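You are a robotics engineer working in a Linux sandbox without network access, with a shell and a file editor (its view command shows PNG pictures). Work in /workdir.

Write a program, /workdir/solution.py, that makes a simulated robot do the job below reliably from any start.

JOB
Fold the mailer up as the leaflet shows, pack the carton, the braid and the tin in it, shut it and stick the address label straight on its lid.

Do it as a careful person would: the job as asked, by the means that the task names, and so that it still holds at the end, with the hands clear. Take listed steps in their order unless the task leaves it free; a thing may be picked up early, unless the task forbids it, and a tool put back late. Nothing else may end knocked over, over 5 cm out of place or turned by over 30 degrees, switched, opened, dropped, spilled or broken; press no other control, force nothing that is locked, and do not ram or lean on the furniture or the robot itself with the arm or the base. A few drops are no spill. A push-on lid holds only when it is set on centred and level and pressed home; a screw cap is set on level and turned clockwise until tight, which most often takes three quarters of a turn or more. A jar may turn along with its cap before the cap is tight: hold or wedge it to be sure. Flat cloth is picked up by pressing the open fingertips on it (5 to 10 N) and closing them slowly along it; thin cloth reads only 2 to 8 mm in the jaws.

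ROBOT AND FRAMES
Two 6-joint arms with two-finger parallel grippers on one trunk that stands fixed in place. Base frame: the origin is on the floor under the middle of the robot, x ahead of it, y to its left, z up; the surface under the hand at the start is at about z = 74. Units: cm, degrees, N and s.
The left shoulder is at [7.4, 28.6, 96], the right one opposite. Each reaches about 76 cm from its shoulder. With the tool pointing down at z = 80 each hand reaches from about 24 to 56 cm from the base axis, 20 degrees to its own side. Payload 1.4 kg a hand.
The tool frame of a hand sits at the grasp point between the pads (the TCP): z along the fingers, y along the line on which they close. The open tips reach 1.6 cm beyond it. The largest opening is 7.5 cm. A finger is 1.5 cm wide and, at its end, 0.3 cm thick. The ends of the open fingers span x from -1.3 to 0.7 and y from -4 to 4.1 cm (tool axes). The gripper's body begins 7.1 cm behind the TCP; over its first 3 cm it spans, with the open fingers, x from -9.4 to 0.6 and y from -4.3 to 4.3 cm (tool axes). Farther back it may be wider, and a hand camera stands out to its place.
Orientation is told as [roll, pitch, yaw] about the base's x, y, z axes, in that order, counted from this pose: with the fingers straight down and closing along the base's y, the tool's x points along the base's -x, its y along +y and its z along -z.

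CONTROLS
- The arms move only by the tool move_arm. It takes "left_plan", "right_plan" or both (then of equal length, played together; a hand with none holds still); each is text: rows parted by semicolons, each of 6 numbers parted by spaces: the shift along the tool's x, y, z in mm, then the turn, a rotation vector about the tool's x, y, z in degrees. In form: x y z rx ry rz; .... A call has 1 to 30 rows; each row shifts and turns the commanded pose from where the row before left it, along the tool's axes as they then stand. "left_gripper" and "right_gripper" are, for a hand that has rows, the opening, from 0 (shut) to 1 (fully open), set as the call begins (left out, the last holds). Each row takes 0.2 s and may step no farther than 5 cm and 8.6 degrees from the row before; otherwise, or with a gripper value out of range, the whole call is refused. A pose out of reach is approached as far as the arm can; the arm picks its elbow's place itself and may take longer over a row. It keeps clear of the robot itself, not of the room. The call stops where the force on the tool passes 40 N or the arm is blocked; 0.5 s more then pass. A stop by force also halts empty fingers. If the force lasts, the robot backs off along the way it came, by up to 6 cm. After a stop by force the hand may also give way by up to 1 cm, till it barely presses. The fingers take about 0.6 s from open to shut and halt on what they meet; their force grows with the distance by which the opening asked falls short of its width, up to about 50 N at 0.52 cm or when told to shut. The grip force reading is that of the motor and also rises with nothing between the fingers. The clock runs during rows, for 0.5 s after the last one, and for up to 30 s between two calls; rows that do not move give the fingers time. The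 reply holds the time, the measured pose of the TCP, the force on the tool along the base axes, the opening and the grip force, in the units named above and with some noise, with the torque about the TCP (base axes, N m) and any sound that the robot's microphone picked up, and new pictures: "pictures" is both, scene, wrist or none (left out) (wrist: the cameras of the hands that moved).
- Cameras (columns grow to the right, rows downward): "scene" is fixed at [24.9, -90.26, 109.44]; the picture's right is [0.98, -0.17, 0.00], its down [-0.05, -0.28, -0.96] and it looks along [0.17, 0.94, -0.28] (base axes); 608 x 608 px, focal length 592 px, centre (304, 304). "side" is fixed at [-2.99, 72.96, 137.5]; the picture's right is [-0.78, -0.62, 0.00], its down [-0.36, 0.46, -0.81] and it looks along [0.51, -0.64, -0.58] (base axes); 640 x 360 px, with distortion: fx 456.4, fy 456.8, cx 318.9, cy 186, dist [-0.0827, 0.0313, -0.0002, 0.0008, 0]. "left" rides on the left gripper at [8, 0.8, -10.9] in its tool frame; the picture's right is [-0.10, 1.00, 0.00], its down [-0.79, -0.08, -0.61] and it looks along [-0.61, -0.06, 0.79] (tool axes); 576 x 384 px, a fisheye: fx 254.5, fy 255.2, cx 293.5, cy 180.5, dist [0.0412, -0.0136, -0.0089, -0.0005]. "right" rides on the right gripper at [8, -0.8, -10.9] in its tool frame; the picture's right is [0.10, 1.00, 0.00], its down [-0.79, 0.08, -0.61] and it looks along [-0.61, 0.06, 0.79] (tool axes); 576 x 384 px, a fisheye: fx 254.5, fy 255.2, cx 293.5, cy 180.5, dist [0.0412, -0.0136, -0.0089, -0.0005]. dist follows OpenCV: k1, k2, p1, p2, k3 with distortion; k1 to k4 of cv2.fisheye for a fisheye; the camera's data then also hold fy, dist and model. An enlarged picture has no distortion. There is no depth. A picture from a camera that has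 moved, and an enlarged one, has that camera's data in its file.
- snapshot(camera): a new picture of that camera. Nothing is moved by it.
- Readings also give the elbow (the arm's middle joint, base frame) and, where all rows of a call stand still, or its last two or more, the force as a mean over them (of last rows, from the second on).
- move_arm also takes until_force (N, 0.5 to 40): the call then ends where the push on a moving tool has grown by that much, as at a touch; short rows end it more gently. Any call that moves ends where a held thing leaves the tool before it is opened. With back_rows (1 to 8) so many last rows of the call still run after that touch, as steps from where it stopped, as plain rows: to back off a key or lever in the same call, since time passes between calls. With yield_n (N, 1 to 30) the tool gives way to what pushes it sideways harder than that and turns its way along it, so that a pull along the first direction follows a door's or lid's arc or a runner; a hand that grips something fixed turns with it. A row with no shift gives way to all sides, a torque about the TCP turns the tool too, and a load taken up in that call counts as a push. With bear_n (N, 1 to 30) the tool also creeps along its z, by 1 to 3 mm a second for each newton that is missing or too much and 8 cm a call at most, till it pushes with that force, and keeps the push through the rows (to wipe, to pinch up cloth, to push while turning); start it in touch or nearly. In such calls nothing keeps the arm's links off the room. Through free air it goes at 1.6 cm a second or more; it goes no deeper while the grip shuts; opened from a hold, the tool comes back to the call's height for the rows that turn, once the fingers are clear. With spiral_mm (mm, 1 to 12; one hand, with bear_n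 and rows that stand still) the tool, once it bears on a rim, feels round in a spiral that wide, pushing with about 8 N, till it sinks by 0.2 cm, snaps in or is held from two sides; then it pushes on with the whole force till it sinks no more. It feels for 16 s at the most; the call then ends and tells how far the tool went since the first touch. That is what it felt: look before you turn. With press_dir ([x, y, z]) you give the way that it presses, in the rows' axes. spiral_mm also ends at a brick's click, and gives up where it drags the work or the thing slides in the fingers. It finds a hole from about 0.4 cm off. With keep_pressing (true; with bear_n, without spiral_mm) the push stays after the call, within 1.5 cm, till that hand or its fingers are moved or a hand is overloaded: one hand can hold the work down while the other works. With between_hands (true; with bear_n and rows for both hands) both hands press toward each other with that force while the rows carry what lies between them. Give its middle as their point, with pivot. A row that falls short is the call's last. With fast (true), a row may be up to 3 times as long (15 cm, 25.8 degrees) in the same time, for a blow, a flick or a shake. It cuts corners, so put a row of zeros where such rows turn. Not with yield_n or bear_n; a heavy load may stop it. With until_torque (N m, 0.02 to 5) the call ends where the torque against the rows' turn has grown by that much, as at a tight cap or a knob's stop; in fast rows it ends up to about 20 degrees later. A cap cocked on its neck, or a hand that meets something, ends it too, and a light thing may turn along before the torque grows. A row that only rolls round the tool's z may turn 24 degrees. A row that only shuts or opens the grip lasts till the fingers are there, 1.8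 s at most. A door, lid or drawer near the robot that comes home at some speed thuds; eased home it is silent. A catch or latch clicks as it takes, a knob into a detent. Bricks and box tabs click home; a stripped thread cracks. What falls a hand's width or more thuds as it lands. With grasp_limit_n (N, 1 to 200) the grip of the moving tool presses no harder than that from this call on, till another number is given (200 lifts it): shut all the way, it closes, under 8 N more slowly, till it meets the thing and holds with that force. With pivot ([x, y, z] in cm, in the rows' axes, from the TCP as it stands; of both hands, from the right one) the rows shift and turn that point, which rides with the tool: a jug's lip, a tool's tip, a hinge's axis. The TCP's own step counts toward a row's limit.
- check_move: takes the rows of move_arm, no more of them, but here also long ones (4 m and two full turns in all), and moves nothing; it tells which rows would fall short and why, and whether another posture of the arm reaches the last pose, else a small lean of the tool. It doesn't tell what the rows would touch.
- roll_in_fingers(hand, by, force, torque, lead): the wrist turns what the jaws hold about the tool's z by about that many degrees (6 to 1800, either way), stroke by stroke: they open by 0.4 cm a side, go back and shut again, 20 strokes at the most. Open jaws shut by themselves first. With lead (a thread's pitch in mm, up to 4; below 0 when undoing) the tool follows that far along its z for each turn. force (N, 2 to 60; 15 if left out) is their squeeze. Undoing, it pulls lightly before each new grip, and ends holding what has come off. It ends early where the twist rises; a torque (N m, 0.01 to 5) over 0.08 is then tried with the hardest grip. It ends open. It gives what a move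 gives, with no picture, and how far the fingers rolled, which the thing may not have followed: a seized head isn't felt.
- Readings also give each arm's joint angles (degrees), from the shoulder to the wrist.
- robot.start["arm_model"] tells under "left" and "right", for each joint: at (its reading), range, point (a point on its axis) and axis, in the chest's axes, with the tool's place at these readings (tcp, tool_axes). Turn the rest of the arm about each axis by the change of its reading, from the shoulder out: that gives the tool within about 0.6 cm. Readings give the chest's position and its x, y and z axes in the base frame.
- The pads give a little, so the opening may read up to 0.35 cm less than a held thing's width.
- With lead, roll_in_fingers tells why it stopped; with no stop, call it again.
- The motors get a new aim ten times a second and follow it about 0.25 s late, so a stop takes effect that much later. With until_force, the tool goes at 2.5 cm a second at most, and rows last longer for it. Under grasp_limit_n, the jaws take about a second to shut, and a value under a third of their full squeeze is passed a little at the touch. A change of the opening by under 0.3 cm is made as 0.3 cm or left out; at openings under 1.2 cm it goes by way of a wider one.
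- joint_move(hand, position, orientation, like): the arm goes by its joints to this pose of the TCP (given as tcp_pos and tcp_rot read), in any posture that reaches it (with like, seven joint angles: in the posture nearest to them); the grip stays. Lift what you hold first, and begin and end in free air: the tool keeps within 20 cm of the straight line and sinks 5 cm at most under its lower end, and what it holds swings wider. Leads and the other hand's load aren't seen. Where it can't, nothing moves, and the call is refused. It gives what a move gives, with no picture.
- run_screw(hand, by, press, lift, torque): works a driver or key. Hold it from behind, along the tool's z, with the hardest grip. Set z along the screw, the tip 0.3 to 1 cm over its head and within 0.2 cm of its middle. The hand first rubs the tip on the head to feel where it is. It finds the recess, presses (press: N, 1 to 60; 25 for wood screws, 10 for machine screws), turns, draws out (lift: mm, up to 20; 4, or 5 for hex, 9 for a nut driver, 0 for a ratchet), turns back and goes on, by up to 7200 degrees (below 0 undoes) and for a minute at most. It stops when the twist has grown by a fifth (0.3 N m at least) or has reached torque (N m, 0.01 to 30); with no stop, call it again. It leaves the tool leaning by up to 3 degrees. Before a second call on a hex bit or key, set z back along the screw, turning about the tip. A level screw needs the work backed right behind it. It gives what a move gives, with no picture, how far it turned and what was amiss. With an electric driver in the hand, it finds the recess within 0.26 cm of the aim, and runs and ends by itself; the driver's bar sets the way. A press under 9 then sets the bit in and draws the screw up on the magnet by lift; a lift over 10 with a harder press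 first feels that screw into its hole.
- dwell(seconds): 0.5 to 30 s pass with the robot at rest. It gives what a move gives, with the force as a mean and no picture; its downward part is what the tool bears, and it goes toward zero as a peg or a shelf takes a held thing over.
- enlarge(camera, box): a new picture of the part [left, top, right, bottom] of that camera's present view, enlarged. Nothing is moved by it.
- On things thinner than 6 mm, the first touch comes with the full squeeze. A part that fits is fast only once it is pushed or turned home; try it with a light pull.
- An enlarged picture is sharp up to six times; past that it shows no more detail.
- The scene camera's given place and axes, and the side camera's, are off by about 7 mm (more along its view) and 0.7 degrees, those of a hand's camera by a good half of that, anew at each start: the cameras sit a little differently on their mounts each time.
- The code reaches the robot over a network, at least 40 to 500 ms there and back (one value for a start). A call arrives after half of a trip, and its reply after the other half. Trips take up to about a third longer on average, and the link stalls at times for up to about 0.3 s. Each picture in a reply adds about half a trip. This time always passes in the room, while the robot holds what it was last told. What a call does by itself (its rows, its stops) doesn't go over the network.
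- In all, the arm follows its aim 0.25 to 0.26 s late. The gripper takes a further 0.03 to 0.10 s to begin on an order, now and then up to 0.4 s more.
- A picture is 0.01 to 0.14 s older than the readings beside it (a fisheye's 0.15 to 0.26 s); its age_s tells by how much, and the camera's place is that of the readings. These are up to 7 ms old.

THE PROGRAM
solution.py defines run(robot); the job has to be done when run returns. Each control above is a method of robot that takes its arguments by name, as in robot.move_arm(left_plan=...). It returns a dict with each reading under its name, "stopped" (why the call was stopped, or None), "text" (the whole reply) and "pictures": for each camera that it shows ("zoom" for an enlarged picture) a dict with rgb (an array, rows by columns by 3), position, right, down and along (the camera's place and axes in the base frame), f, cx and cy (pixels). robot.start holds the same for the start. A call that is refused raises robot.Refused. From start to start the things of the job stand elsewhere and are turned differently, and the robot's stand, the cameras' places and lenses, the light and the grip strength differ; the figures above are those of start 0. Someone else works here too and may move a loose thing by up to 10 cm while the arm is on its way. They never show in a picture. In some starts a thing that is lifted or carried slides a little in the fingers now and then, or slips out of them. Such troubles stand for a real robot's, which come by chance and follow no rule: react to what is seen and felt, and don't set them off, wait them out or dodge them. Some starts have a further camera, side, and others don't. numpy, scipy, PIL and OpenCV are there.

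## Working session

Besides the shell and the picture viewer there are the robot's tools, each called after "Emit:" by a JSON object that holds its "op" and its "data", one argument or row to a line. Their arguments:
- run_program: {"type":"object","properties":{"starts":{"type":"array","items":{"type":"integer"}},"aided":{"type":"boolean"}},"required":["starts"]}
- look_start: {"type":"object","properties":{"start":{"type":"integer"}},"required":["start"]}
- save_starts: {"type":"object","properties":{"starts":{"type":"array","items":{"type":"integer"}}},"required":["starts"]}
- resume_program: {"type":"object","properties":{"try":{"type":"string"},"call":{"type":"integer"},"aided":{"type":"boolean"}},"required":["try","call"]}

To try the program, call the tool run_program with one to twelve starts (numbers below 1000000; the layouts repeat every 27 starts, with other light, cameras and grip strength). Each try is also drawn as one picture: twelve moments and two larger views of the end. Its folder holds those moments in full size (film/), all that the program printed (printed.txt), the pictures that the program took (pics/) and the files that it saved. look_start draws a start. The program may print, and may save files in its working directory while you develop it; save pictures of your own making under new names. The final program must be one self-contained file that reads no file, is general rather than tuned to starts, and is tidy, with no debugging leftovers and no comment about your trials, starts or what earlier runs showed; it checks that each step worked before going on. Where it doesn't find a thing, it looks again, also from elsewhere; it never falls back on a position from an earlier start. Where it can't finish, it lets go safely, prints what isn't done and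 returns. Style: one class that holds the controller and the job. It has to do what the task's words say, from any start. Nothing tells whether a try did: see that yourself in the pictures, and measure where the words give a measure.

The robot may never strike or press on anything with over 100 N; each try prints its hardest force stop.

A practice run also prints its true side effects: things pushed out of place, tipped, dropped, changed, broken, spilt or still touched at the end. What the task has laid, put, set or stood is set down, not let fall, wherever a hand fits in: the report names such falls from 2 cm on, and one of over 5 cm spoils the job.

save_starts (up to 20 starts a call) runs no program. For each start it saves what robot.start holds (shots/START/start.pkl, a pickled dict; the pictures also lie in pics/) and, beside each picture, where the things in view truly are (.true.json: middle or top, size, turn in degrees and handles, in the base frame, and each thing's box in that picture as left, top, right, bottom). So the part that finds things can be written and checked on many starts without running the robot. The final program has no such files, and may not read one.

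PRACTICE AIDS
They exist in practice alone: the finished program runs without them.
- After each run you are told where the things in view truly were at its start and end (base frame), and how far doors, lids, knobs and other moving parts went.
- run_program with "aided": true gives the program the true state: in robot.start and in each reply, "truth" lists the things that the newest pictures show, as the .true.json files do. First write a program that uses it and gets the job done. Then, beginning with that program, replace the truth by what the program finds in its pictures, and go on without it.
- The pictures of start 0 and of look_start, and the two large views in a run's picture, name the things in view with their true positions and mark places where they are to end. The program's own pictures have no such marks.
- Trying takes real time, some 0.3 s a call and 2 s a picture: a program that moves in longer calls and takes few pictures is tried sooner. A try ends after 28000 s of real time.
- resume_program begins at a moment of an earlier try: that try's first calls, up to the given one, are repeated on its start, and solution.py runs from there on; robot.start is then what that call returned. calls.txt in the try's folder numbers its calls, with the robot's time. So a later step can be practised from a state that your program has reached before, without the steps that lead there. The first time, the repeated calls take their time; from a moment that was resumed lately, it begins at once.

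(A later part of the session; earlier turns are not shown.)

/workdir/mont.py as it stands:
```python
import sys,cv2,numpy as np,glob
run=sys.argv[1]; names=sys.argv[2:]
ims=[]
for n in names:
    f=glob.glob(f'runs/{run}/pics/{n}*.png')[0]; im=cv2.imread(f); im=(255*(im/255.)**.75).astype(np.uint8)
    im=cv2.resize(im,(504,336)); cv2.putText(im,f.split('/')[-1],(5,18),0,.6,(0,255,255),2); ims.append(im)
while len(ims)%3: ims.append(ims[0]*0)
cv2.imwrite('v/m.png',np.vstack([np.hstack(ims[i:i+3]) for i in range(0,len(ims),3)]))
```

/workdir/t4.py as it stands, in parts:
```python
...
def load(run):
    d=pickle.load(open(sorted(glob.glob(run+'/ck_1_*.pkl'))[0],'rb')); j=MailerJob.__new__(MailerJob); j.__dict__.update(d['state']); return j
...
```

Emit:
{"op": "run_program", "data": {
  "starts": [1058,1059,1060,1061,1062]
}}

```text
start 1058: the program ran to its end; ended at 806 s after 366 calls; force stops 0; side effects: none; picture: runs/130_start1058/film.png
truly, at the start (base frame, cm): mailer middle [40.5, 5.3, 74.1], turned -93.0 degrees; carton middle [47.9, -28.7, 75.2], turned 177.0 degrees; mailer inside top [40.9, 5.3, 74.3], turned -93.0 degrees; braid middle [47.0, -36.9, 75.2], turned 170.0 degrees; tin middle [46.2, -45.1, 75.2], turned -178.0 degrees; address label middle [42.0, 38.3, 81.5], turned -115.0 degrees; label feeder middle [45.7, 36.6, 77.7], turned -115.0 degrees; mailer left inner wall middle [41.5, 26.2, 74.1], turned to 0.0 degrees (shut 90.0, open 0.0); mailer right inner wall middle [39.5, -15.5, 74.1], turned to 0.0 degrees (shut 90.0, open 0.0); mailer left wall top middle [41.3, 22.3, 74.1], turned to 0.0 degrees (shut 90.0, open 0.0); mailer right wall top middle [39.7, -11.6, 74.1], turned to 0.0 degrees (shut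 90.0, open 0.0); mailer left front ear middle [32.4, 17.0, 74.1], turned to -0.0 degrees (shut 90.0, open 0.0); mailer right front ear middle [31.3, -5.5, 74.1], turned to -0.0 degrees (shut 90.0, open 0.0); mailer right outer wall middle [39.9, -7.7, 74.1], turned to -0.0 degrees (shut 90.0, open 0.0); mailer left outer wall middle [41.1, 18.3, 74.1], turned to -0.0 degrees (shut 90.0, open 0.0); order tray middle [47.0, -36.9, 74.6], turned 174.0 degrees
truly, at the end (base frame, cm): mailer middle [40.4, 0.0, 74.1], turned -111.0 degrees; carton middle [42.1, 2.0, 75.1], turned 157.0 degrees; mailer inside top [40.8, -0.2, 74.3], turned -111.0 degrees; braid middle [39.7, -3.4, 75.1], turned 158.0 degrees; tin middle [42.2, 2.2, 76.7], turned 171.0 degrees; address label middle [40.0, -1.9, 81.4], turned -110.0 degrees; mailer right wall top middle [37.3, -8.5, 81.4], turned to 91.1 degrees (shut 90.0, open 0.0); mailer right front ear middle [34.6, -7.4, 77.7], turned to 90.0 degrees (shut 90.0, open 0.0); mailer right lid wing middle [38.0, -7.2, 78.6], turned to 103.0 degrees (shut 90.0, open 0.0); mailer right outer wall middle [37.2, -8.8, 77.8], turned to 89.6 degrees (shut 90.0, open 0.0); mailer right inner wall middle [37.4, -8.1, 77.9], turned to 88.3 degrees (shut 90.0, open 0.0); mailer right back ear middle [39.9, -9.4, 77.6], turned to 89.6 degrees (shut 90.0, open 0.0); mailer left wall top middle [43.6, 8.4, 81.4], turned to 93.3 degrees (shut 90.0, open 0.0); mailer lid middle [40.5, 0.0, 81.2], turned to 91.5 degrees (shut 90.0, open 0.0); label feeder middle [45.7, 36.6, 77.7], turned -115.0 degrees; mailer left outer wall middle [43.7, 8.7, 77.8], turned to 89.7 degrees (shut 90.0, open 0.0)
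truly, parts that move: mailer left inner wall turns from 90 (shut) to 0 (open) degrees: 0 at the start, 0 to 110.6 on the way, 86.2 at the end; mailer right inner wall turns from 90 (shut) to 0 (open) degrees: 0 at the start, 0 to 110 on the way, 88.3 at the end; mailer left wall top turns from 90 (shut) to 0 (open) degrees: 0 at the start, 0 to 99.1 on the way, 93.3 at the end; mailer right wall top turns from 90 (shut) to 0 (open) degrees: 0 at the start, 0 to 99 on the way, 91.1 at the end; mailer left front ear turns from 90 (shut) to 0 (open) degrees: -0 at the start, -39.5 to 172 on the way, 90 at the end; mailer right front ear turns from 90 (shut) to 0 (open) degrees: -0 at the start, -39.5 to 172 on the way, 90 at the end; mailer right outer wall turns from 90 (shut) to 0 (open) degrees: -0 at the start, -0 to 90.4 on the way, 89.6 at the end; mailer left outer wall turns from 90 (shut) to 0 (open) degrees: -0 at the start, -0 to 90.4 on the way, 89.7 at the end
The mailer is folded, packed, shut and labelled.

start 1059: the program ran to its end; ended at 725 s after 365 calls; force stops 0; side effects: none; picture: runs/130_start1059/film.png
truly, at the start (base frame, cm): mailer middle [37.8, 10.0, 74.1], turned -97.0 degrees; carton middle [36.6, -29.6, 75.2], turned -86.0 degrees; mailer inside top [38.2, 9.9, 74.3], turned -97.0 degrees; braid middle [44.8, -29.5, 75.2], turned -93.0 degrees; tin middle [53.1, -29.4, 75.2], turned -81.0 degrees; address label middle [45.1, 37.5, 81.5], turned -62.0 degrees; mailer right inner wall middle [35.3, -10.7, 74.1], turned to 0.0 degrees (shut 90.0, open 0.0); mailer right wall top middle [35.7, -6.9, 74.1], turned to 0.0 degrees (shut 90.0, open 0.0); mailer front wall middle [29.1, 11.1, 74.1], turned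 to -0.0 degrees (shut 90.0, open 0.0); mailer right outer wall middle [36.2, -2.9, 74.1], turned to -0.0 degrees (shut 90.0, open 0.0); mailer right front ear middle [27.8, -0.1, 74.1], turned to -0.0 degrees (shut 90.0, open 0.0); mailer left front ear middle [30.6, 22.2, 74.1], turned to -0.0 degrees (shut 90.0, open 0.0); mailer right back ear middle [45.0, -2.3, 74.1], turned to 0.0 degrees (shut 90.0, open 0.0); mailer left outer wall middle [39.4, 22.9, 74.1], turned to -0.0 degrees (shut 90.0, open 0.0); mailer back wall middle [46.6, 8.9, 74.1], turned to -0.0 degrees (shut 90.0, open 0.0); mailer left wall top middle [39.9, 26.8, 74.1], turned to 0.0 degrees (shut 90.0, open 0.0)
truly, at the end (base frame, cm): mailer middle [39.4, 0.2, 74.1], turned -90.0 degrees; carton middle [39.8, 3.0, 75.1], turned 0.0 degrees; mailer inside top [39.8, 0.2, 74.3], turned -90.0 degrees; braid middle [39.7, -3.1, 75.1], turned 179.0 degrees; address label middle [39.6, -1.6, 81.4], turned -91.0 degrees; mailer right wall top middle [39.4, -8.8, 81.4], turned to 92.5 degrees (shut 90.0, open 0.0); mailer right front ear middle [36.5, -8.8, 77.7], turned to 89.5 degrees (shut 90.0, open 0.0); mailer right lid wing middle [39.6, -7.4, 78.6], turned to 102.9 degrees (shut 90.0, open 0.0); mailer right outer wall middle [39.4, -9.2, 77.8], turned to 89.6 degrees (shut 90.0, open 0.0); mailer right inner wall middle [39.4, -8.5, 77.9], turned to 86.9 degrees (shut 90.0, open 0.0); mailer right back ear middle [42.2, -8.8, 77.6], turned to 89.5 degrees (shut 90.0, open 0.0); mailer left wall top middle [39.4, 9.2, 81.4], turned to 92.9 degrees (shut 90.0, open 0.0); mailer lid middle [39.4, 0.2, 81.2], turned to 91.5 degrees (shut 90.0, open 0.0); mailer left outer wall middle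 [39.4, 9.5, 77.8], turned to 89.6 degrees (shut 90.0, open 0.0); mailer left front ear middle [36.5, 9.2, 77.7], turned to 89.5 degrees (shut 90.0, open 0.0); mailer left inner wall middle [39.4, 8.8, 77.9], turned to 86.5 degrees (shut 90.0, open 0.0)
truly, parts that move: mailer right inner wall turns from 90 (shut) to 0 (open) degrees: 0 at the start, 0 to 109.8 on the way, 86.9 at the end; mailer right wall top turns from 90 (shut) to 0 (open) degrees: 0 at the start, 0 to 98.2 on the way, 92.5 at the end; mailer front wall turns from 90 (shut) to 0 (open) degrees: -0 at the start, -0 to 147.8 on the way, 89.3 at the end; mailer right outer wall turns from 90 (shut) to 0 (open) degrees: -0 at the start, -0 to 90.4 on the way, 89.6 at the end; mailer right front ear turns from 90 (shut) to 0 (open) degrees: -0 at the start, -30.2 to 172 on the way, 89.5 at the end; mailer left front ear turns from 90 (shut) to 0 (open) degrees: -0 at the start, -30.2 to 172 on the way, 89.5 at the end; mailer right back ear turns from 90 (shut) to 0 (open) degrees: 0 at the start, 0 to 172 on the way, 89.5 at the end; mailer left outer wall turns from 90 (shut) to 0 (open) degrees: -0 at the start, -0 to 90.4 on the way, 89.6 at the end
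The mailer is folded, packed, shut and labelled.

start 1060: the program ran to its end; ended at 640 s after 356 calls; force stops 0; side effects: none; picture: runs/130_start1060/film.png
truly, at the start (base frame, cm): mailer middle [33.7, 1.6, 74.1], turned -82.0 degrees; carton middle [42.6, -32.0, 75.2], turned 92.0 degrees; mailer inside top [34.1, 1.6, 74.3], turned -82.0 degrees; braid middle [34.4, -31.8, 75.2], turned 85.0 degrees; tin middle [26.1, -31.6, 75.2], turned 97.0 degrees; address label middle [36.9, 37.2, 81.5], turned -68.0 degrees; mailer left outer wall middle [32.0, 14.5, 74.1], turned to -0.0 degrees (shut 90.0, open 0.0); mailer left front ear middle [23.7, 11.6, 74.1], turned to -0.0 degrees (shut 90.0, open 0.0); mailer left back ear middle [40.8, 13.9, 74.1], turned to 0.0 degrees (shut 90.0, open 0.0); mailer left wall top middle [31.5, 18.4, 74.1], turned to 0.0 degrees (shut 90.0, open 0.0); mailer front wall middle [25.0, 0.4, 74.1], turned to -0.0 degrees (shut 90.0, open 0.0); mailer back wall middle [42.5, 2.7, 74.1], turned to -0.0 degrees (shut 90.0, open 0.0); mailer right inner wall middle [36.5, -19.1, 74.1], turned to 0.0 degrees (shut 90.0, open 0.0); order tray middle [34.4, -31.8, 74.6], turned 89.0 degrees; mailer left inner wall middle [31.0, 22.3, 74.1], turned to 0.0 degrees (shut 90.0, open 0.0); mailer right wall top middle [36.0, -15.3, 74.1], turned to 0.0 degrees (shut 90.0, open 0.0)
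truly, at the end (base frame, cm): mailer middle [40.2, 2.3, 74.1], turned -90.0 degrees; carton middle [40.8, 5.2, 75.1], turned -179.0 degrees; mailer inside top [40.6, 2.3, 74.3], turned -90.0 degrees; address label middle [40.5, 0.4, 81.4], turned -90.0 degrees; mailer right wall top middle [40.2, -6.7, 81.4], turned to 92.8 degrees (shut 90.0, open 0.0); mailer right front ear middle [37.3, -6.6, 77.7], turned to 89.5 degrees (shut 90.0, open 0.0); mailer right lid wing middle [40.4, -5.3, 78.6], turned to 102.9 degrees (shut 90.0, open 0.0); mailer right outer wall middle [40.2, -7.0, 77.8], turned to 89.6 degrees (shut 90.0, open 0.0); mailer right inner wall middle [40.2, -6.3, 77.9], turned to 86.7 degrees (shut 90.0, open 0.0); mailer left wall top middle [40.3, 11.4, 81.4], turned to 93.7 degrees (shut 90.0, open 0.0); mailer lid middle [40.3, 2.3, 81.2], turned to 91.5 degrees (shut 90.0, open 0.0); label feeder middle [40.7, 38.7, 77.7], turned -68.0 degrees; mailer left outer wall middle [40.3, 11.7, 77.8], turned to 89.6 degrees (shut 90.0, open 0.0); mailer left front ear middle [37.4, 11.4, 77.7], turned to 89.5 degrees (shut 90.0, open 0.0); mailer left inner wall middle [40.3, 11.0, 77.8], turned to 85.7 degrees (shut 90.0, open 0.0); mailer left lid wing middle [40.5, 9.9, 78.6], turned to 103.2 degrees (shut 90.0, open 0.0)
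truly, parts that move: mailer left outer wall turns from 90 (shut) to 0 (open) degrees: -0 at the start, -0 to 90.4 on the way, 89.6 at the end; mailer left front ear turns from 90 (shut) to 0 (open) degrees: -0 at the start, -26.8 to 172 on the way, 89.5 at the end; mailer left back ear turns from 90 (shut) to 0 (open) degrees: 0 at the start, 0 to 172 on the way, 89.5 at the end; mailer left wall top turns from 90 (shut) to 0 (open) degrees: 0 at the start, 0 to 99.4 on the way, 93.7 at the end; mailer front wall turns from 90 (shut) to 0 (open) degrees: -0 at the start, -0 to 146.3 on the way, 89.3 at the end; mailer back wall turns from 90 (shut) to 0 (open) degrees: -0 at the start, -0 to 91.1 on the way, 91 at the end; mailer right inner wall turns from 90 (shut) to 0 (open) degrees: 0 at the start, 0 to 107.9 on the way, 86.7 at the end; mailer left inner wall turns from 90 (shut) to 0 (open) degrees: 0 at the start, 0 to 109.4 on the way, 85.7 at the end
The mailer is folded, packed, shut and labelled.

start 1061: the program ran to its end; ended at 763 s after 374 calls; force stops 0; side effects: none; picture: runs/130_start1061/film.png
truly, at the start (base frame, cm): mailer middle [45.6, -2.4, 74.1], turned -133.0 degrees; carton middle [43.1, -43.1, 75.2], turned -88.0 degrees; mailer inside top [45.9, -2.6, 74.3], turned -133.0 degrees; braid middle [51.3, -43.2, 75.2], turned -95.0 degrees; tin middle [59.6, -43.4, 75.2], turned -83.0 degrees; address label middle [44.3, 27.4, 81.5], turned -69.0 degrees; mailer right inner wall middle [31.4, -17.6, 74.1], turned to 0.0 degrees (shut 90.0, open 0.0); label feeder middle [48.1, 28.9, 77.7], turned -69.0 degrees; mailer right lid wing middle [50.9, -22.1, 74.1], turned to 0.0 degrees (shut 90.0,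 open 0.0); mailer right back ear middle [44.3, -16.5, 74.1], turned to 0.0 degrees (shut 90.0, open 0.0); order tray middle [51.3, -43.2, 74.6], turned -91.0 degrees; mailer right wall top middle [34.0, -14.8, 74.1], turned to 0.0 degrees (shut 90.0, open 0.0); mailer right outer wall middle [36.7, -11.9, 74.1], turned to -0.0 degrees (shut 90.0, open 0.0); mailer lid middle [58.4, -14.2, 74.1], turned to -0.0 degrees (shut 90.0, open 0.0); mailer right front ear middle [31.6, -4.7, 74.1], turned to -0.0 degrees (shut 90.0, open 0.0); mailer back wall middle [52.1, -8.4, 74.1], turned to -0.0 degrees (shut 90.0, open 0.0)
truly, at the end (base frame, cm): mailer middle [41.5, -9.5, 74.1], turned -87.0 degrees; carton middle [41.5, -6.8, 75.1], turned 4.0 degrees; mailer inside top [41.9, -9.5, 74.3], turned -87.0 degrees; braid middle [41.9, -12.7, 75.1], turned 3.0 degrees; tin middle [41.7, -6.9, 76.7], turned -69.0 degrees; address label middle [41.7, -11.7, 81.4], turned -86.0 degrees; mailer right wall top middle [42.1, -18.5, 81.4], turned to 91.2 degrees (shut 90.0, open 0.0); mailer right front ear middle [39.2, -18.7, 77.7], turned to 89.5 degrees (shut 90.0, open 0.0); mailer right lid wing middle [42.2, -17.1, 78.6], turned to 103.0 degrees (shut 90.0, open 0.0); mailer right outer wall middle [42.1, -18.9, 77.8], turned to 89.6 degrees (shut 90.0, open 0.0); mailer right inner wall middle [42.1, -18.2, 77.9], turned to 88.3 degrees (shut 90.0, open 0.0); mailer right back ear middle [44.9, -18.4, 77.6], turned to 89.5 degrees (shut 90.0, open 0.0); mailer left wall top middle [41.0, -0.5, 81.5], turned to 88.9 degrees (shut 90.0, open 0.0); mailer lid middle [41.6, -9.5, 81.2], turned to 91.5 degrees (shut 90.0, open 0.0); mailer left outer wall middle [41.0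, -0.2, 77.8], turned to 89.6 degrees (shut 90.0, open 0.0); mailer left front ear middle [38.1, -0.7, 77.7], turned to 89.5 degrees (shut 90.0, open 0.0)
truly, parts that move: mailer right inner wall turns from 90 (shut) to 0 (open) degrees: 0 at the start, 0 to 110.5 on the way, 88.3 at the end; mailer right lid wing turns from 90 (shut) to 0 (open) degrees: 0 at the start, 0 to 172 on the way, 103 at the end; mailer right back ear turns from 90 (shut) to 0 (open) degrees: 0 at the start, 0 to 172 on the way, 89.5 at the end; mailer right wall top turns from 90 (shut) to 0 (open) degrees: 0 at the start, 0 to 98.8 on the way, 91.2 at the end; mailer right outer wall turns from 90 (shut) to 0 (open) degrees: -0 at the start, -0.1 to 90.5 on the way, 89.6 at the end; mailer lid turns from 90 (shut) to 0 (open) degrees: -0 at the start, -0.3 to 91.5 on the way, 91.5 at the end; mailer right front ear turns from 90 (shut) to 0 (open) degrees: -0 at the start, -40.9 to 172 on the way, 89.5 at the end; mailer back wall turns from 90 (shut) to 0 (open) degrees: -0 at the start, -0 to 91.1 on the way, 91 at the end
The mailer is folded, packed, shut and labelled.

start 1062: the program ran to its end; ended at 631 s after 352 calls; force stops 0; side effects: none; picture: runs/130_start1062/film.png
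truly, at the start (base frame, cm): mailer middle [42.6, -3.6, 74.1], turned -108.0 degrees; carton middle [48.4, -42.0, 75.2], turned 94.0 degrees; mailer inside top [43.0, -3.7, 74.3], turned -108.0 degrees; braid middle [40.2, -42.1, 75.2], turned 87.0 degrees; tin middle [31.9, -42.2, 75.2], turned 99.0 degrees; address label middle [44.7, 29.9, 81.5], turned -89.0 degrees; label feeder middle [48.8, 30.0, 77.7], turned -89.0 degrees; mailer right inner wall middle [36.0, -23.4, 74.1], turned to 0.0 degrees (shut 90.0, open 0.0); mailer right wall top middle [37.3, -19.7, 74.1], turned to 0.0 degrees (shut 90.0, open 0.0); mailer right outer wall middle [38.5, -15.9, 74.1], turned to -0.0 degrees (shut 90.0, open 0.0); mailer right front ear middle [30.9, -11.5, 74.1], turned to -0.0 degrees (shut 90.0, open 0.0); order tray middle [40.2, -42.1, 74.6], turned 91.0 degrees; mailer right back ear middle [47.3, -17.0, 74.1], turned to 0.0 degrees (shut 90.0, open 0.0); mailer left inner wall middle [49.3, 16.2, 74.1], turned to 0.0 degrees (shut 90.0, open 0.0); mailer left front ear middle [38.0, 9.9, 74.1], turned to -0.0 degrees (shut 90.0, open 0.0); mailer front wall middle [34.3, -0.8, 74.1], turned to 0.0 degrees (shut 90.0, open 0.0)
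truly, at the end (base frame, cm): mailer middle [41.7, -7.0, 74.1], turned -87.0 degrees; carton middle [42.2, -4.3, 75.1], turned -177.0 degrees; mailer inside top [42.1, -7.0, 74.3], turned -87.0 degrees; braid middle [42.1, -10.3, 75.1], turned -176.0 degrees; tin middle [41.9, -4.3, 76.7], turned 153.0 degrees; address label middle [41.7, 28.6, 78.8], turned -77.0 degrees; mailer right wall top middle [42.3, -16.0, 81.5], turned to 88.5 degrees (shut 90.0, open 0.0); label feeder middle [48.8, 30.0, 77.7], turned -89.0 degrees; mailer right front ear middle [39.4, -16.2, 77.7], turned to 89.5 degrees (shut 90.0, open 0.0); mailer right lid wing middle [42.4, -14.6, 78.6], turned to 102.9 degrees (shut 90.0, open 0.0); mailer right outer wall middle [42.3, -16.3, 77.8], turned to 89.6 degrees (shut 90.0, open 0.0); mailer right inner wall middle [42.2, -15.6, 77.9], turned to 90.9 degrees (shut 90.0, open 0.0); mailer right back ear middle [45.1, -15.8, 77.6], turned to 89.5 degrees (shut 90.0, open 0.0); mailer lid middle [41.8, -7.0, 81.2], turned to 91.5 degrees (shut 90.0, open 0.0); mailer front wall middle [36.5, -7.3, 77.8], turned to 89.3 degrees (shut 90.0, open 0.0); mailer tuck flap middle [36.8, -7.3, 77.7], turned to 88.1 degrees (shut 90.0, open 0.0)
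truly, parts that move: mailer right inner wall turns from 90 (shut) to 0 (open) degrees: 0 at the start, 0 to 110 on the way, 90.9 at the end; mailer right wall top turns from 90 (shut) to 0 (open) degrees: 0 at the start, 0 to 98.8 on the way, 88.5 at the end; mailer right outer wall turns from 90 (shut) to 0 (open) degrees: -0 at the start, -0 to 90.4 on the way, 89.6 at the end; mailer right front ear turns from 90 (shut) to 0 (open) degrees: -0 at the start, -27.9 to 172 on the way, 89.5 at the end; mailer right back ear turns from 90 (shut) to 0 (open) degrees: 0 at the start, 0 to 172 on the way, 89.5 at the end; mailer left inner wall turns from 90 (shut) to 0 (open) degrees: 0 at the start, -5.6 to 110.9 on the way, 90.3 at the end; mailer left front ear turns from 90 (shut) to 0 (open) degrees: -0 at the start, -27.9 to 172 on the way, 89.5 at the end; mailer front wall turns from 90 (shut) to 0 (open) degrees: 0 at the start, 0 to 147.1 on the way, 89.3 at the end
Stopped because the label was not found. Not done: stick the label on.
```

```bash
cd /workdir; ls runs/130_start1062/pics | grep png | tr '\n' ' '; tail -40 runs/130_start1062/calls.txt | tr '\n' ';'; cat src/6_label.py
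```

```text
000_left.png 000_right.png 000_scene.png 000_side.png 003_left.png 004_right.png 007_left.png 008_right.png 010_left.png 011_right.png 019_left.png 020_right.png 023_left.png 024_right.png 026_left.png 027_right.png 030_left.png 031_right.png 033_left.png 034_right.png 060_left.png 061_right.png 085_left.png 086_right.png 117_left.png 118_right.png 134_left.png 135_right.png 147_left.png 149_right.png 157_right.png 165_left.png 172_right.png 182_right.png 212_left.png 214_left.png 223_left.png 251_left.png 252_right.png 254_right.png 257_right.png 259_right.png 264_left.png 265_right.png 273_right.png 276_right.png 278_right.png 280_right.png 288_right.png 291_right.png 294_right.png 296_right.png 301_left.png 302_right.png 310_right.png 313_right.png 315_right.png 317_right.png 323_left.png 324_right.png 331_right.png 333_left.png 334_right.png 344_left.png 345_right.png 367_right.png 381_left.png 382_right.png 385_left.png 387_left.png 389_left.png 392_left.png 394_left.png 396_left.png 313 568.2 s move_arm;314 573.1 s move_arm;315 574.7 s move_arm;316 577.4 s move_arm;317 582.2 s move_arm;318 585.1 s move_arm;319 588.6 s move_arm;320 591.0 s move_arm;321 593.3 s move_arm;322 593.4 s snapshot;323 594.9 s move_arm;324 596.3 s move_arm;325 598.6 s move_arm;326 601.8 s move_arm;327 604.1 s move_arm;328 604.9 s move_arm;329 605.7 s move_arm;330 606.6 s move_arm;331 607.4 s move_arm;332 608.3 s move_arm;333 610.0 s move_arm;334 612.9 s move_arm;335 614.3 s move_arm;336 614.4 s snapshot;337 614.6 s snapshot;338 618.1 s move_arm;339 620.5 s move_arm;340 620.6 s snapshot;341 621.8 s move_arm;342 621.9 s snapshot;343 623.1 s move_arm;344 623.3 s snapshot;345 624.7 s move_arm;346 624.9 s snapshot;347 626.3 s move_arm;348 626.4 s snapshot;349 627.6 s move_arm;350 627.8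 s snapshot;351 629.4 s move_arm;352 630.8 s move_arm;
    # ------------------------------------------------------------ the label

    def spot_label(self):
        """Looks at the feeder until the label is seen from straight in front of it; gives its place."""
        place, sure = np.r_[self.feeder.mean(0) - (4, 0), -90], False
        for up in (9, 5, 5, 12, 5, 5):
            def at(pitch):
                return pose((0, -3.2, FEEDER + up), across('left', 0, pitch))

            pitch = self.least_pitch('left', lambda p: [at(p)], range(0, 46, 5), place)
            self.drive({'left': self.swing('left', at(pitch), place)}, {'left': OPENING}, step=4)
            seen, share = find_label(self.view('left'), place, FEEDER)
            self.log('== label', seen, share)
            if share > .45:
                if sure and (np.abs(seen - place) < [1.5, 1.5, 6]).all():
                    return seen
                place = seen
            sure = share > .45
        raise Trouble('the label was not found')

    @staticmethod
    def picking(turn, tilt, side):
        """Poses in the label's frame: before its free end, round it, pinching it, and peeling it off."""
        axes, low = edgewise(turn, tilt, side), np.array([0, -2.4, FEEDER + .1])
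        back, tip = -unit(axes[:, 2] * [1, 1, 0]), np.array([0, -1.45 - 1.5 * cos(tilt), FEEDER + 1.5 * sin(tilt)])
        points = low + 4 * back + 5 * Z, low + 3.5 * back, low, tip, tip + 2 * Z, tip + 8 * Z
        return [pose(point, axes) for point in points]

    @staticmethod
    def laying(turn, side, v=0):
        """Poses that set the label's far end on the lid, lower the rest and then back out from under it."""
        points = (0, -.95, 7.5), (0, -.95, 5.1), (0, -2.15, 3.3), (0, -2.65, 1.1), (0, -5.55, 1.3), (-6, -5.8, 7)
        return [pose(np.add((LABEL_AT, v, HEIGHT + CARD / 2), point), edgewise(turn, 40, side)) for point in points]

    def plan_label(self, label):
        """The way of holding the label and the place for the box that leave the arms most room."""
        room, plans = [u + 1j * v for u in range(-14, 15, 2) for v in range(-6, 7, 2)], []
        for side, turn in ((-1, 0), (-1, 8), (-1, -15), (1, 0), (1, -15), (1, -30)):
            leeway, tilt = max((min(2.5, self.leeway('left', self.picking(turn, tilt, side)[1::2], label)), tilt)
                               for tilt in (45, 38, 30))
            plans.append((2.5 - leeway + abs(turn) / 50 + side / 2, turn, tilt, side))
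        best = np.inf,
        for cost, turn, tilt, side in sorted(plans):
            if cost < best[0]:
                poses = [('left', self.laying(turn + by, side)[k]) for by, k in ((5, 0), (-5, 0), (0, 4), (0, 5))]
                place, more = self.roomy_place(room, poses + [('right', self.dab(LABEL_AT - 2, 5))], 2.5)
                best = min(best, (cost + more, turn, tilt, side, place), key=lambda plan: plan[0])
        self.log('== plan', best)
        return best[1:]

    def turn_box(self, goal):
        """Slides the shut box to a place between a fingertip of each hand."""
        def at(hand, out, up=0, force=0):
            return leaning(hand, pitches[hand], out, up, force)

        def leaning(hand, pitch, out=0, up=0, force=0):
            g = SIDE[hand]
            return pose((g * (OUTER + .35 + out), 0, 3 + up), across(hand, 25, pitch), push=-g * force * U)

        pitches = {hand: max(self.least_pitch(hand, lambda p: [leaning(hand, p), leaning(hand, p, 4, 8)],
                                              range(10, 51, 5), place) for place in (self.place, goal))
                   for hand in HANDS}
        self.move({hand: [at(hand, 4, 8), at(hand, 3, 3), at(hand, 1)] for hand in HANDS}, BOTH_SHUT)
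        self.move({hand: [at(hand, 0), at(hand, 0, 0, 6)] for hand in HANDS}, step=.4, hold=1)
        self.drive({hand: [self.to_base(at(hand, 0, 0, 6), place) for place in np.linspace(self.place, goal, 5)]
                    for hand in HANDS}, step=1, hold=1)
        self.place = goal
        self.move({hand: [at(hand, 0), at(hand, 1.5), at(hand, 3, 3), at(hand, 4, 8), self.aside(hand)]
                   for hand in HANDS})

    def pick_label(self, label, turn, tilt, side):
        """Pinches the label's free end and peels it off the feeder."""
        above, before, around, pinch, *peeling = self.picking(turn, tilt, side)
        self.drive({'left': self.swing('left', above, label)}, {'left': 3})
        self.go('left', before, place=label, step=2)
        self.go('left', around, place=label, step=.7, hold=1)
        self.go('left', pinch, place=label, grip=0, hold=5, step=.4, grasp_limit_n=20)
        self.go('left', peeling[0], place=label, step=.5)
        self.go('left', peeling[1], place=label, step=1)

    def dab(self, u, v, up=0, force=0):
        """The pose with the right hand's shut fingertips on the label."""
        return pose((u, v, HEIGHT + CARD / 2 + up), along('right', 40, -12), tip_for(30), -force * Z)

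    def lay_label(self, turn, side):
        """Lays the held label on the lid from its far end on, and smooths it down; tells whether it was in the hand."""
        above = self.laying(turn, side)[0]
        self.go('right', self.hover('right', (12.5, 5.5, 15), along('right', 15)), grip=OPENING)
        self.drive({'left': self.swing('left', lifted(above, (-14, -2, 2))) + [self.to_base(above)]}, hold=1)
        tcp, tool, _ = self.where('left')
        hanging = frame_of(self.place)[1] @ spin(-47 * U)
        (out, askew), share = find_held_label(self.view('right'), tcp + TIP * tool[:, 2], hanging)
        self.log('== held', np.array([out, askew, share]))
        if share < .4:
            return False
        ways = (self.laying(turn - part * askew, side, -.7 * part * out) for part in (1, .7, .4) if share > .7)
        above, *lowering, out, away = next((way for way in ways if self.reaches('left', way)), self.laying(turn, side))
        beside = pose((13, 3, 12), along('right', 40))
        self.move({'left': [above], 'right': [beside]}, {'right': 0}, hold=1)
        self.go('left', *lowering, step=.5)
        self.go('right', self.dab(LABEL_AT, 2.8, 3), self.dab(LABEL_AT, 2.8, 1))
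        top, _ = self.press('right', lambda up, push: self.dab(LABEL_AT, 2.8, up, push), 9)
        self.go('left', lowering[-1], grip=1, hold=3)
        self.go('left', out, step=.4)
        self.go('right', self.dab(LABEL_AT, 2.8, top), self.dab(LABEL_AT, 2.8, top + 2), beside)
        self.go('left', away, step=2)
        self.drive({'left': self.swing('left', self.aside('left', 23))})
        self.go('right', self.dab(LABEL_AT, 2.8, top + 3))
        way = []
        for k, v in enumerate(np.linspace(3.6, -3.6, 10)):
            u = LABEL_AT + 1.5 * (-1) ** k
            way += [self.dab(u, v, top + up, push) for up, push in [(.8, 0), (0, 0), *[(0, 6)] * 3, (0, 0), (.8, 0)]]
        self.go('right', *way, step=.8)
        return True

    def stick_label(self):
        """Takes the label from the feeder and sticks it on the lid."""
        for _ in range(3):
            self.move({hand: [self.aside(hand)] for hand in HANDS}, BOTH_OPEN)
            label = self.spot_label()
            turn, tilt, side, goal = self.plan_label(label)
            if np.abs(goal - self.place).max() > .1:
                self.drive({'left': self.swing('left', self.aside('left'))})
                self.turn_box(goal)
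                label = self.spot_label()
            self.pick_label(label, turn, tilt, side)
            self.look(['right'])
            if self.lay_label(turn, side):
                break
        else:
            raise Trouble('the label could not be picked up')
        self.go('right', self.dab(LABEL_AT, 0, 6), self.hover('right', (-3, -1, 15), along('right')), grip=OPENING)
        place, share = find_label(self.view('right'), self.place, HEIGHT + CARD / 2, 12)
        self.log('== stuck', place, share)
        self.go('right', self.hover('right', (14, -3, 17), along('right')))
        if share < .5 or abs(place[2] - self.place[2]) > 8:
            raise Trouble('the label is not seen straight on the lid')
```

View /workdir/runs/130_start1062/film.png

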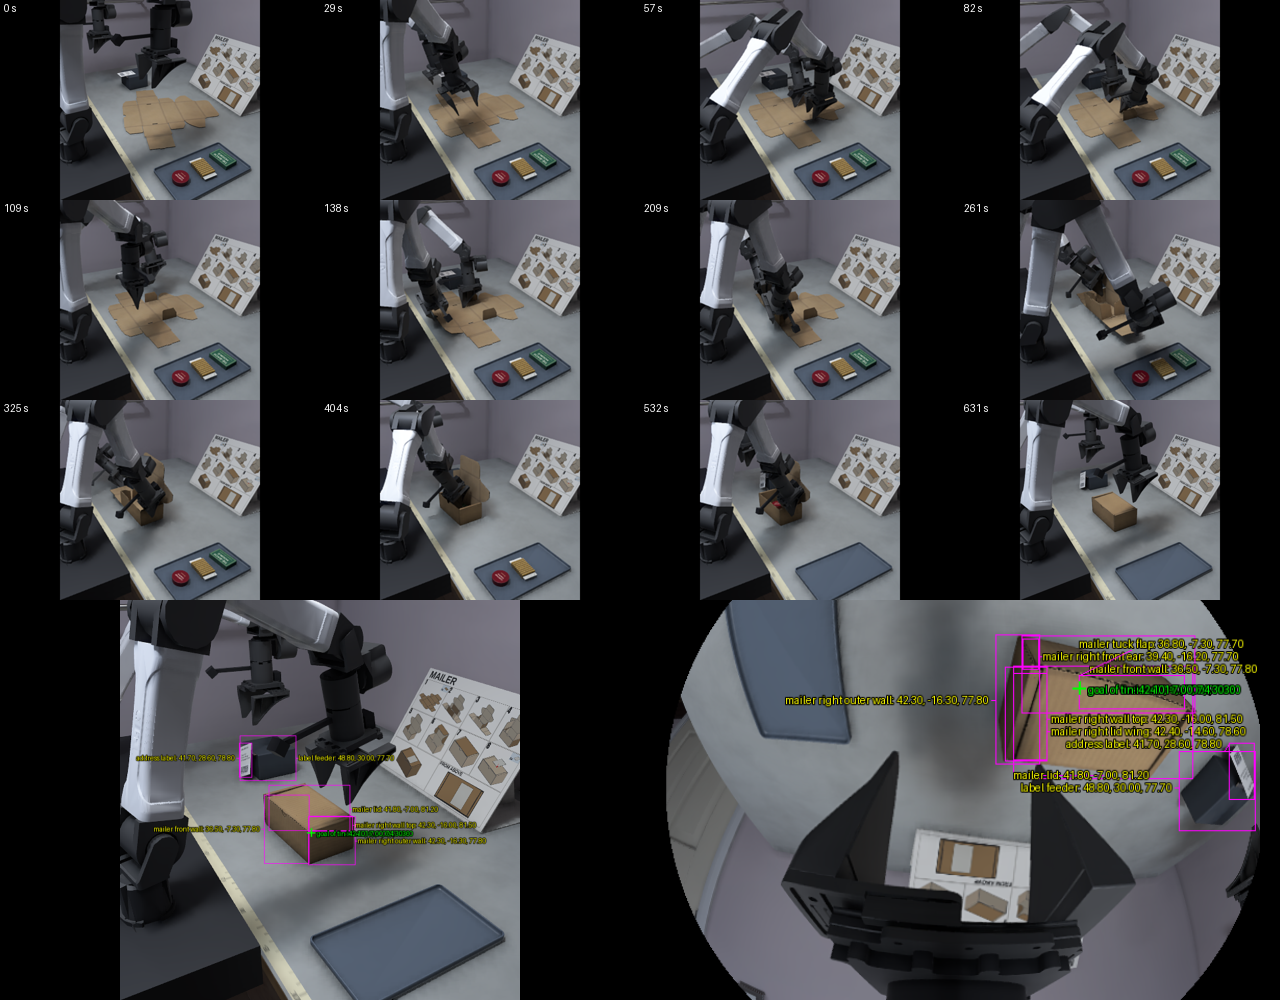

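```bash
cd /workdir && python3 mont.py 130_start1062 117_left 134_left 147_left 165_left 182_right 212_left 214_left 223_left 251_left; sed -n 28,135p src/2_drag.py
```

```text
            stations = [station(32, 16, 27, across), station(38, 30, 24, lambda hand: across(hand, 0, -8))]
        raise Trouble('the tray and the label feeder were not both found')

    def crowding(self, places, outline):
        """By how much points (u + iv) of the mailer, at each of these places, come too near the tray and the feeder."""
        spots = (places[..., :2] @ [1, 1j])[..., None] + np.exp(1j * np.radians(places[..., 2:])) * outline
        rows, columns = np.clip(spots.real * 4, 0, 399).astype(int), np.clip(spots.imag * 4 + 300, 0, 599).astype(int)
        total = 0
        for thing, room in ((self.tray, 1), (self.feeder, 2)):
            inside = cv2.fillPoly(np.zeros((400, 600), np.uint8), [np.int32(thing[:, ::-1] * 4 + [300, 0])], 1)
            distance = (ndimage.distance_transform_edt(1 - inside) - ndimage.distance_transform_edt(inside)) / 4
            total = total + np.maximum(0, room - distance[rows, columns].min(-1)) ** 1.5
        return total

    def free_place(self, outline, x, y):
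        """A place near (x, y), square to the robot, at which these points of the mailer have room."""
        places = grid(x + np.arange(-.5, 2.1, .5), np.arange(-16, 16.1, .5), np.arange(-100, -79, 2.5))
        cost = 12 * self.crowding(places, outline) + np.abs(places - [x, y, -90]) @ [3, 1, .7]
        return places[cost.argmin()]

    def sliding_path(self, goal):
        """Places through which the blank gets toward the goal without sweeping anything aside.

        The blank may turn less than the fingers do; the path ends early where that would be a risk.
        """
        detours = grid(np.arange(-8, 7, 2), np.arange(-8, 9, 2), [-.35, 0, .35])
        vias = (self.place + goal) / 2 + detours * [1, 1, goal[2] - self.place[2]]
        paths = np.concatenate([np.linspace(self.place, vias, 7, axis=1), np.linspace(vias, goal, 7, axis=1)[:, 1:]], 1)
        crowding, lagging = (self.crowding(paths - lag * (paths - self.place) * Z, BLANK) for lag in (0, .5))
        cost = 10 * (crowding.sum(1) + lagging[:, :7].sum(1)) + 5 * np.maximum(0, 33 - vias[:, 0])
        best = (cost + np.abs(detours) @ [1, 1, 6]).argmin()
        safe = np.maximum.accumulate(lagging[best])[::3] < crowding[best].max() + 1
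        return paths[best, ::3][:max(3, safe.sum())]

    def press_points(self, path):
        """Two points of the blank, one for each hand, that stay in easy reach all along the path."""
        card = np.zeros((200, 200), np.uint8)
        for name, panel in PANELS.items():
            if self.angles.get(name, 0) < 10:
                cv2.fillPoly(card, [np.int32(np.array(panel[3])[:, ::-1] * 3 + 100)], 1)
        card, best = cv2.erode(card, np.ones((9, 9))), (np.inf, None)
        for u, v, slant in np.ndindex(7, 6, 7):
            line = spin(Z * (10 * slant - 30 - 90 - (path[0, 2] + path[-1, 2]) / 2))[:, 0]
            points = {hand: np.array([2 * u - 6, 2 * v - 6, CARD]) + SIDE[hand] * 9.5 * line for hand in HANDS}
            if all(card[tuple(np.int32(point[:2] * 3 + 100))] for point in points.values()):
                cost = .1 * np.hypot(2 * u - 6, 2 * v - 9) + .3 * abs(slant - 3)
                for hand, point in points.items():
                    spots = np.array([origin + axes @ point for origin, axes in map(frame_of, path)])
                    far = np.linalg.norm(spots[:, :2] - self.arms[hand]['points'][0, :2], axis=1).max()
                    cost += max(0, far - 46) ** 1.5 / 2 + 2 * max(0, 30 - spots[:, 0].min())
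                best = min(best, (cost, points), key=lambda choice: choice[0])
        return best[1]

    def slide(self, path):
        """Drags the flat blank along a path with a fingertip of each hand."""
        square, ways = (0, 0, -90), {}
        for hand, point in self.press_points(path).items():
            spots = [spin(Z * 90) @ (origin + axes @ point - TABLE * Z) for origin, axes in map(frame_of, path)]

            def at(k, up=0, push=(0, 0, 0), hand=hand, spots=spots):
                pitch = self.least_pitch(hand, lambda p: [pose(spots[k] + z * Z, across(hand, 12, p)) for z in (0, 6)],
                                         range(0, 46, 5), square)
                return self.to_base(pose(spots[k] + up * Z, across(hand, 12, pitch), tip_for(pitch), push), square)

            pulls = [7 * step / max(.4, np.linalg.norm(step)) - 8 * Z for step in np.diff(spots, axis=0)]
            last = len(spots) - 1
            ways[hand] = ([at(0, 7), at(0, 1)], [at(0, -.2), at(0, -.1, -8 * Z), at(0, -.1, pulls[0])],
                          [at(k + 1, -.1, pull) for k, pull in enumerate(pulls)],
                          [at(last, -.1, -8 * Z), at(last, .3), at(last, 1), at(last, 8)])
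        for k, (step, hold) in enumerate(((3, 0), (.4, 0), (1, 1), (3, 0))):
            self.drive({hand: ways[hand][k] for hand in HANDS}, BOTH_SHUT, step, hold)

    def station(self, u, v, z, axes):
        return {hand: self.to_base(pose((SIDE[hand] * u, v, z), axes(hand))) for hand in HANDS}

    def square_up(self):
        """Brings the blank to its working place and calibrates the arms there."""
        elbow_room = [u + 1j * v for u in (-23, 19) for v in range(-10, 17, 2)]
        goal = self.free_place(np.r_[BLANK, elbow_room], np.clip(39, self.place[0] - 12, self.place[0] + 6), 0)
        near, slack = np.array([1, 1, 3]), np.array([.4, .4, 4])
        for attempt in range(9):
            if (np.abs(goal - self.place) < near * (1 + (attempt > 4))).all():
                self.survey([self.station(15, -4, 11, lambda hand: along(hand, 0, 15)),
                             self.station(9, -6, 12, lambda hand: along(hand, 25, -5)),
                             self.station(12, -1, 10, lambda hand: across(hand, 35, 0)),
                             self.station(10, 2, 12, lambda hand: across(hand, 10, 25))])
                if (np.abs(goal - self.place) < 2.5 * near).all():
                    self.working_place = self.place
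                    return
            path = self.sliding_path(goal + np.clip(goal - self.place, -slack, slack))
            self.slide(path)
            self.place = path[-1]
            self.survey([self.station(11, -6, 17, lambda hand: across(hand, 5, -5))])
        raise Trouble('the blank would not slide to its working place')

    def keep_square(self):
        """Brings the blank back if it has left its working place."""
        if (np.abs(self.place - self.working_place) > [2, 3, 8]).any():
            self.drive({hand: self.swing(hand, self.aside(hand)) for hand in HANDS})
            self.square_up()
```

View /workdir/v/m.png

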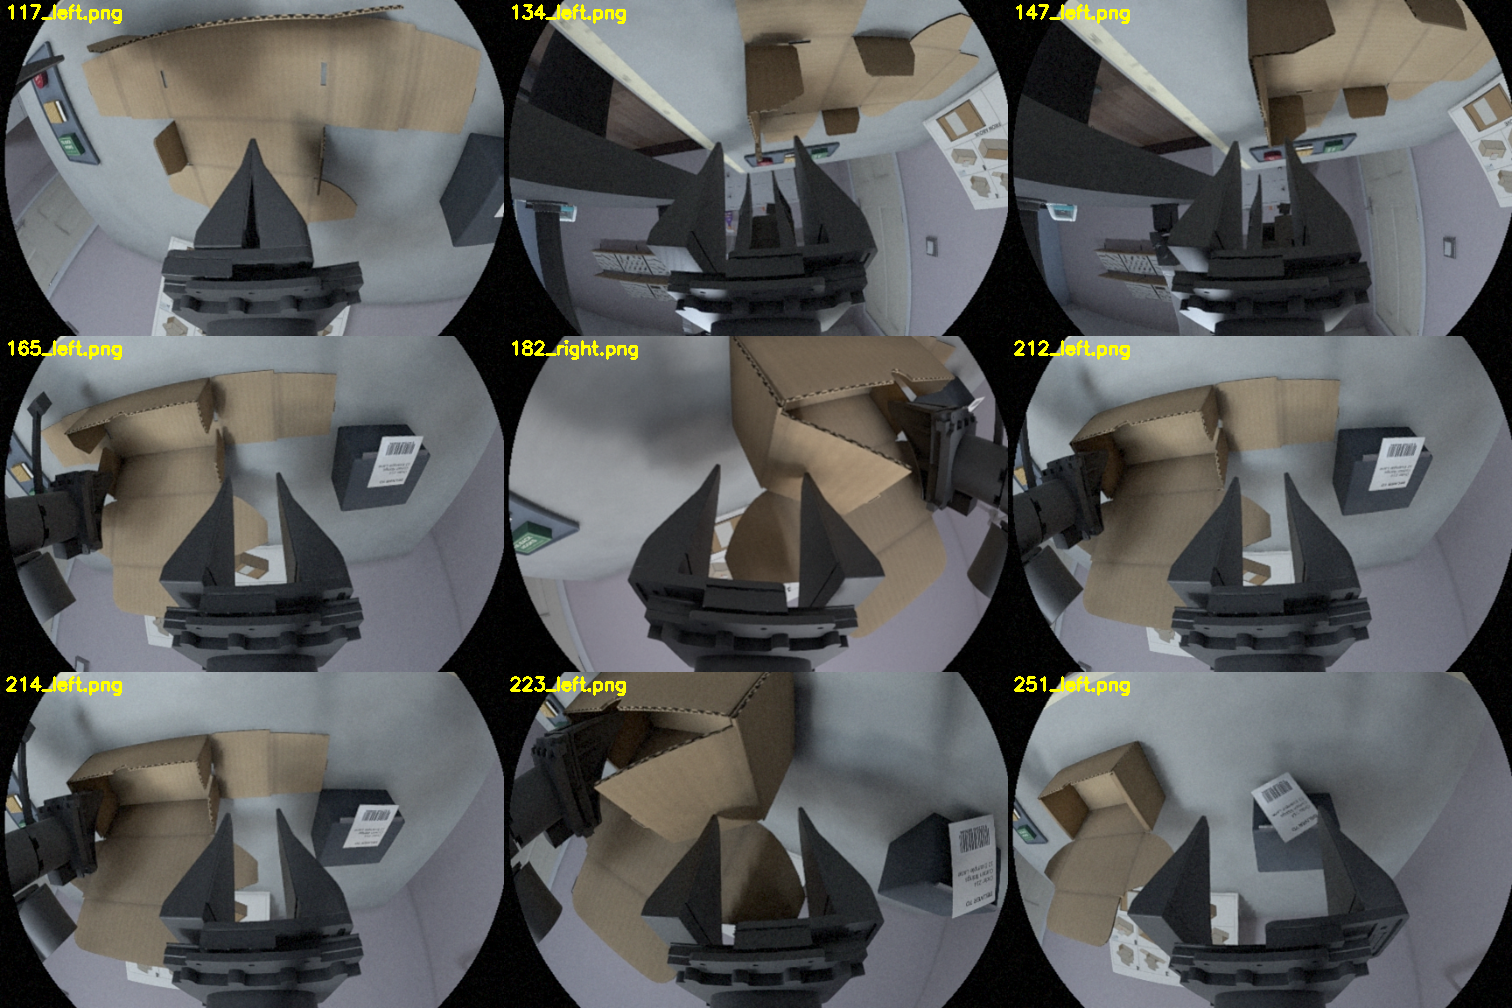

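```bash
cd /workdir && sed -n 170,196p runs/130_start1062/calls.txt | tr '\n' ';'; sed -n 1,30p src/2_drag.py; sed -n '/^def slate_things/,/^def rectangle/p' src/0_head.py; python3 - <<'EOF'
import json
for n in ('212_left','214_left','223_left'):
    d=json.load(open(f'runs/130_start1062/pics/{n}.json')); print(n,{k:d[k] for k in d if k in('position','along','t')})
EOF
```

```text
170 300.7 s move_arm;171 302.4 s move_arm;172 303.2 s move_arm;173 308.0 s move_arm;174 309.0 s move_arm;175 310.9 s move_arm;176 312.9 s move_arm;177 314.4 s move_arm;178 317.6 s move_arm;179 317.8 s snapshot;180 320.0 s move_arm;181 320.1 s snapshot;182 322.5 s move_arm;183 324.5 s move_arm;184 326.3 s move_arm;185 328.1 s move_arm;186 329.2 s move_arm;187 331.4 s move_arm;188 333.2 s move_arm;189 333.4 s snapshot;190 334.8 s move_arm;191 335.8 s move_arm;192 337.9 s move_arm;193 339.1 s move_arm;194 341.1 s move_arm;195 342.8 s move_arm;196 343.6 s move_arm;
    # ------------------------------------------------------------ placing the blank

    def look_around(self):
        """Brings the hands over the table and takes the first pictures."""
        def station(x, y, z, axes):
            return {hand: self.to_base(pose((SIDE[hand] * y, x, z), axes(hand)), (0, 0, -90)) for hand in HANDS}

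        stations = [station(30, 13, 25, across),
                    station(36, 20, 20, lambda hand: along(hand, 0, 10)),
                    station(33, 24, 21, lambda hand: across(hand, 0, -8))]
        ways = {}
        for hand in HANDS:
            now, goal = self.joints(hand), self.posture(hand, stations[0][hand])[0]
            ways[hand] = [self.forward(hand, now + (goal - now) * t)[:2] + (np.zeros(6),) for t in (.25, .5, .75)]
        self.drive(ways, step=4)
        for _ in range(2):
            views = self.survey(stations)
            self.edge = table_edge(views, self.place)
            things = slate_things(views, self.place, self.edge)
            self.log('== edge', self.edge)
            sides = [[thing for thing in things if g * (thing[:, 1].mean() - self.place[1]) > 15] for g in (-1, 1)]
            if all(sides):
                self.tray, self.feeder = (min(side, key=lambda thing: np.linalg.norm(thing.mean(0) - self.place[:2]))
                                          for side in sides)
                self.log('== things', self.tray.mean(0), self.feeder.mean(0))
                return
            stations = [station(32, 16, 27, across), station(38, 30, 24, lambda hand: across(hand, 0, -8))]
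        raise Trouble('the tray and the label feeder were not both found')

def slate_things(views, place, edge):
    """The outlines of the slate-blue things beyond the table's edge: the tray and the label feeder."""
    origin, shape, step = np.array([edge - 2, -70]), (110, 280), .5
    blue = dark = plain = 0
    for view in views:
        rgb = np.where(own_hand(view)[..., None], np.nan, cv2.blur(view['rgb'], (3, 3)))
        colour = top_view(view, rgb, origin, shape, step, .5) / table_colour(view, place)
        light = colour.mean(-1)
        bluish = (colour[..., 2] > 1.1 * colour[..., 0]) & (light > .15) & (light < .9)
        blue, dark, plain = blue + bluish, dark + (light < .3), plain + (~bluish & (light > .45))
    mask = cv2.morphologyEx((blue > plain).astype(np.uint8), cv2.MORPH_OPEN, np.ones((3, 3)))
    mask = cv2.dilate(mask, np.ones((17, 17))) & (blue + dark > plain)
    mask = cv2.morphologyEx(cv2.morphologyEx(mask, cv2.MORPH_OPEN, np.ones((3, 3))), cv2.MORPH_CLOSE, np.ones((5, 5)))
    outlines = cv2.findContours(mask, cv2.RETR_EXTERNAL, cv2.CHAIN_APPROX_SIMPLE)[0]
    hulls = [cv2.convexHull(outline)[:, 0, ::-1] * step + origin for outline in outlines]
    return [hull for hull in hulls if 40 < cv2.contourArea(np.float32(hull)) < 700 and hull[:, 0].max() > edge + 10]


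def rectangle(size):
212_left {'position': [27.07, 14.86, 100.7], 'along': [0.7403, -0.11, -0.6632]}
214_left {'position': [23.27, 14.27, 100.8], 'along': [0.7532, -0.0512, -0.6558]}
223_left {'position': [26.78, 12.29, 87.89], 'along': [0.9376, -0.2301, -0.2605]}
```

```bash
cd /workdir && cat > solution.py <<'EOF'
def run(robot):
    f = open('log.txt', 'w')
    print(robot.start['text'][:1200], file=f)
    for cam in ('scene', 'side'):
        r = robot.snapshot(camera=cam)
        for t in r.get('truth', []):
            if t['name'] in ('mailer', 'address label', 'label feeder', 'mailer left inner wall', 'mailer left outer wall'):
                print(cam, {k: t[k] for k in t if k in ('name', 'centre', 'yaw', 'tilt', 'now', 'size')}, file=f)
    robot.enlarge(camera='side', box=[170, 60, 470, 260])
EOF
```

```text
(no output)
```

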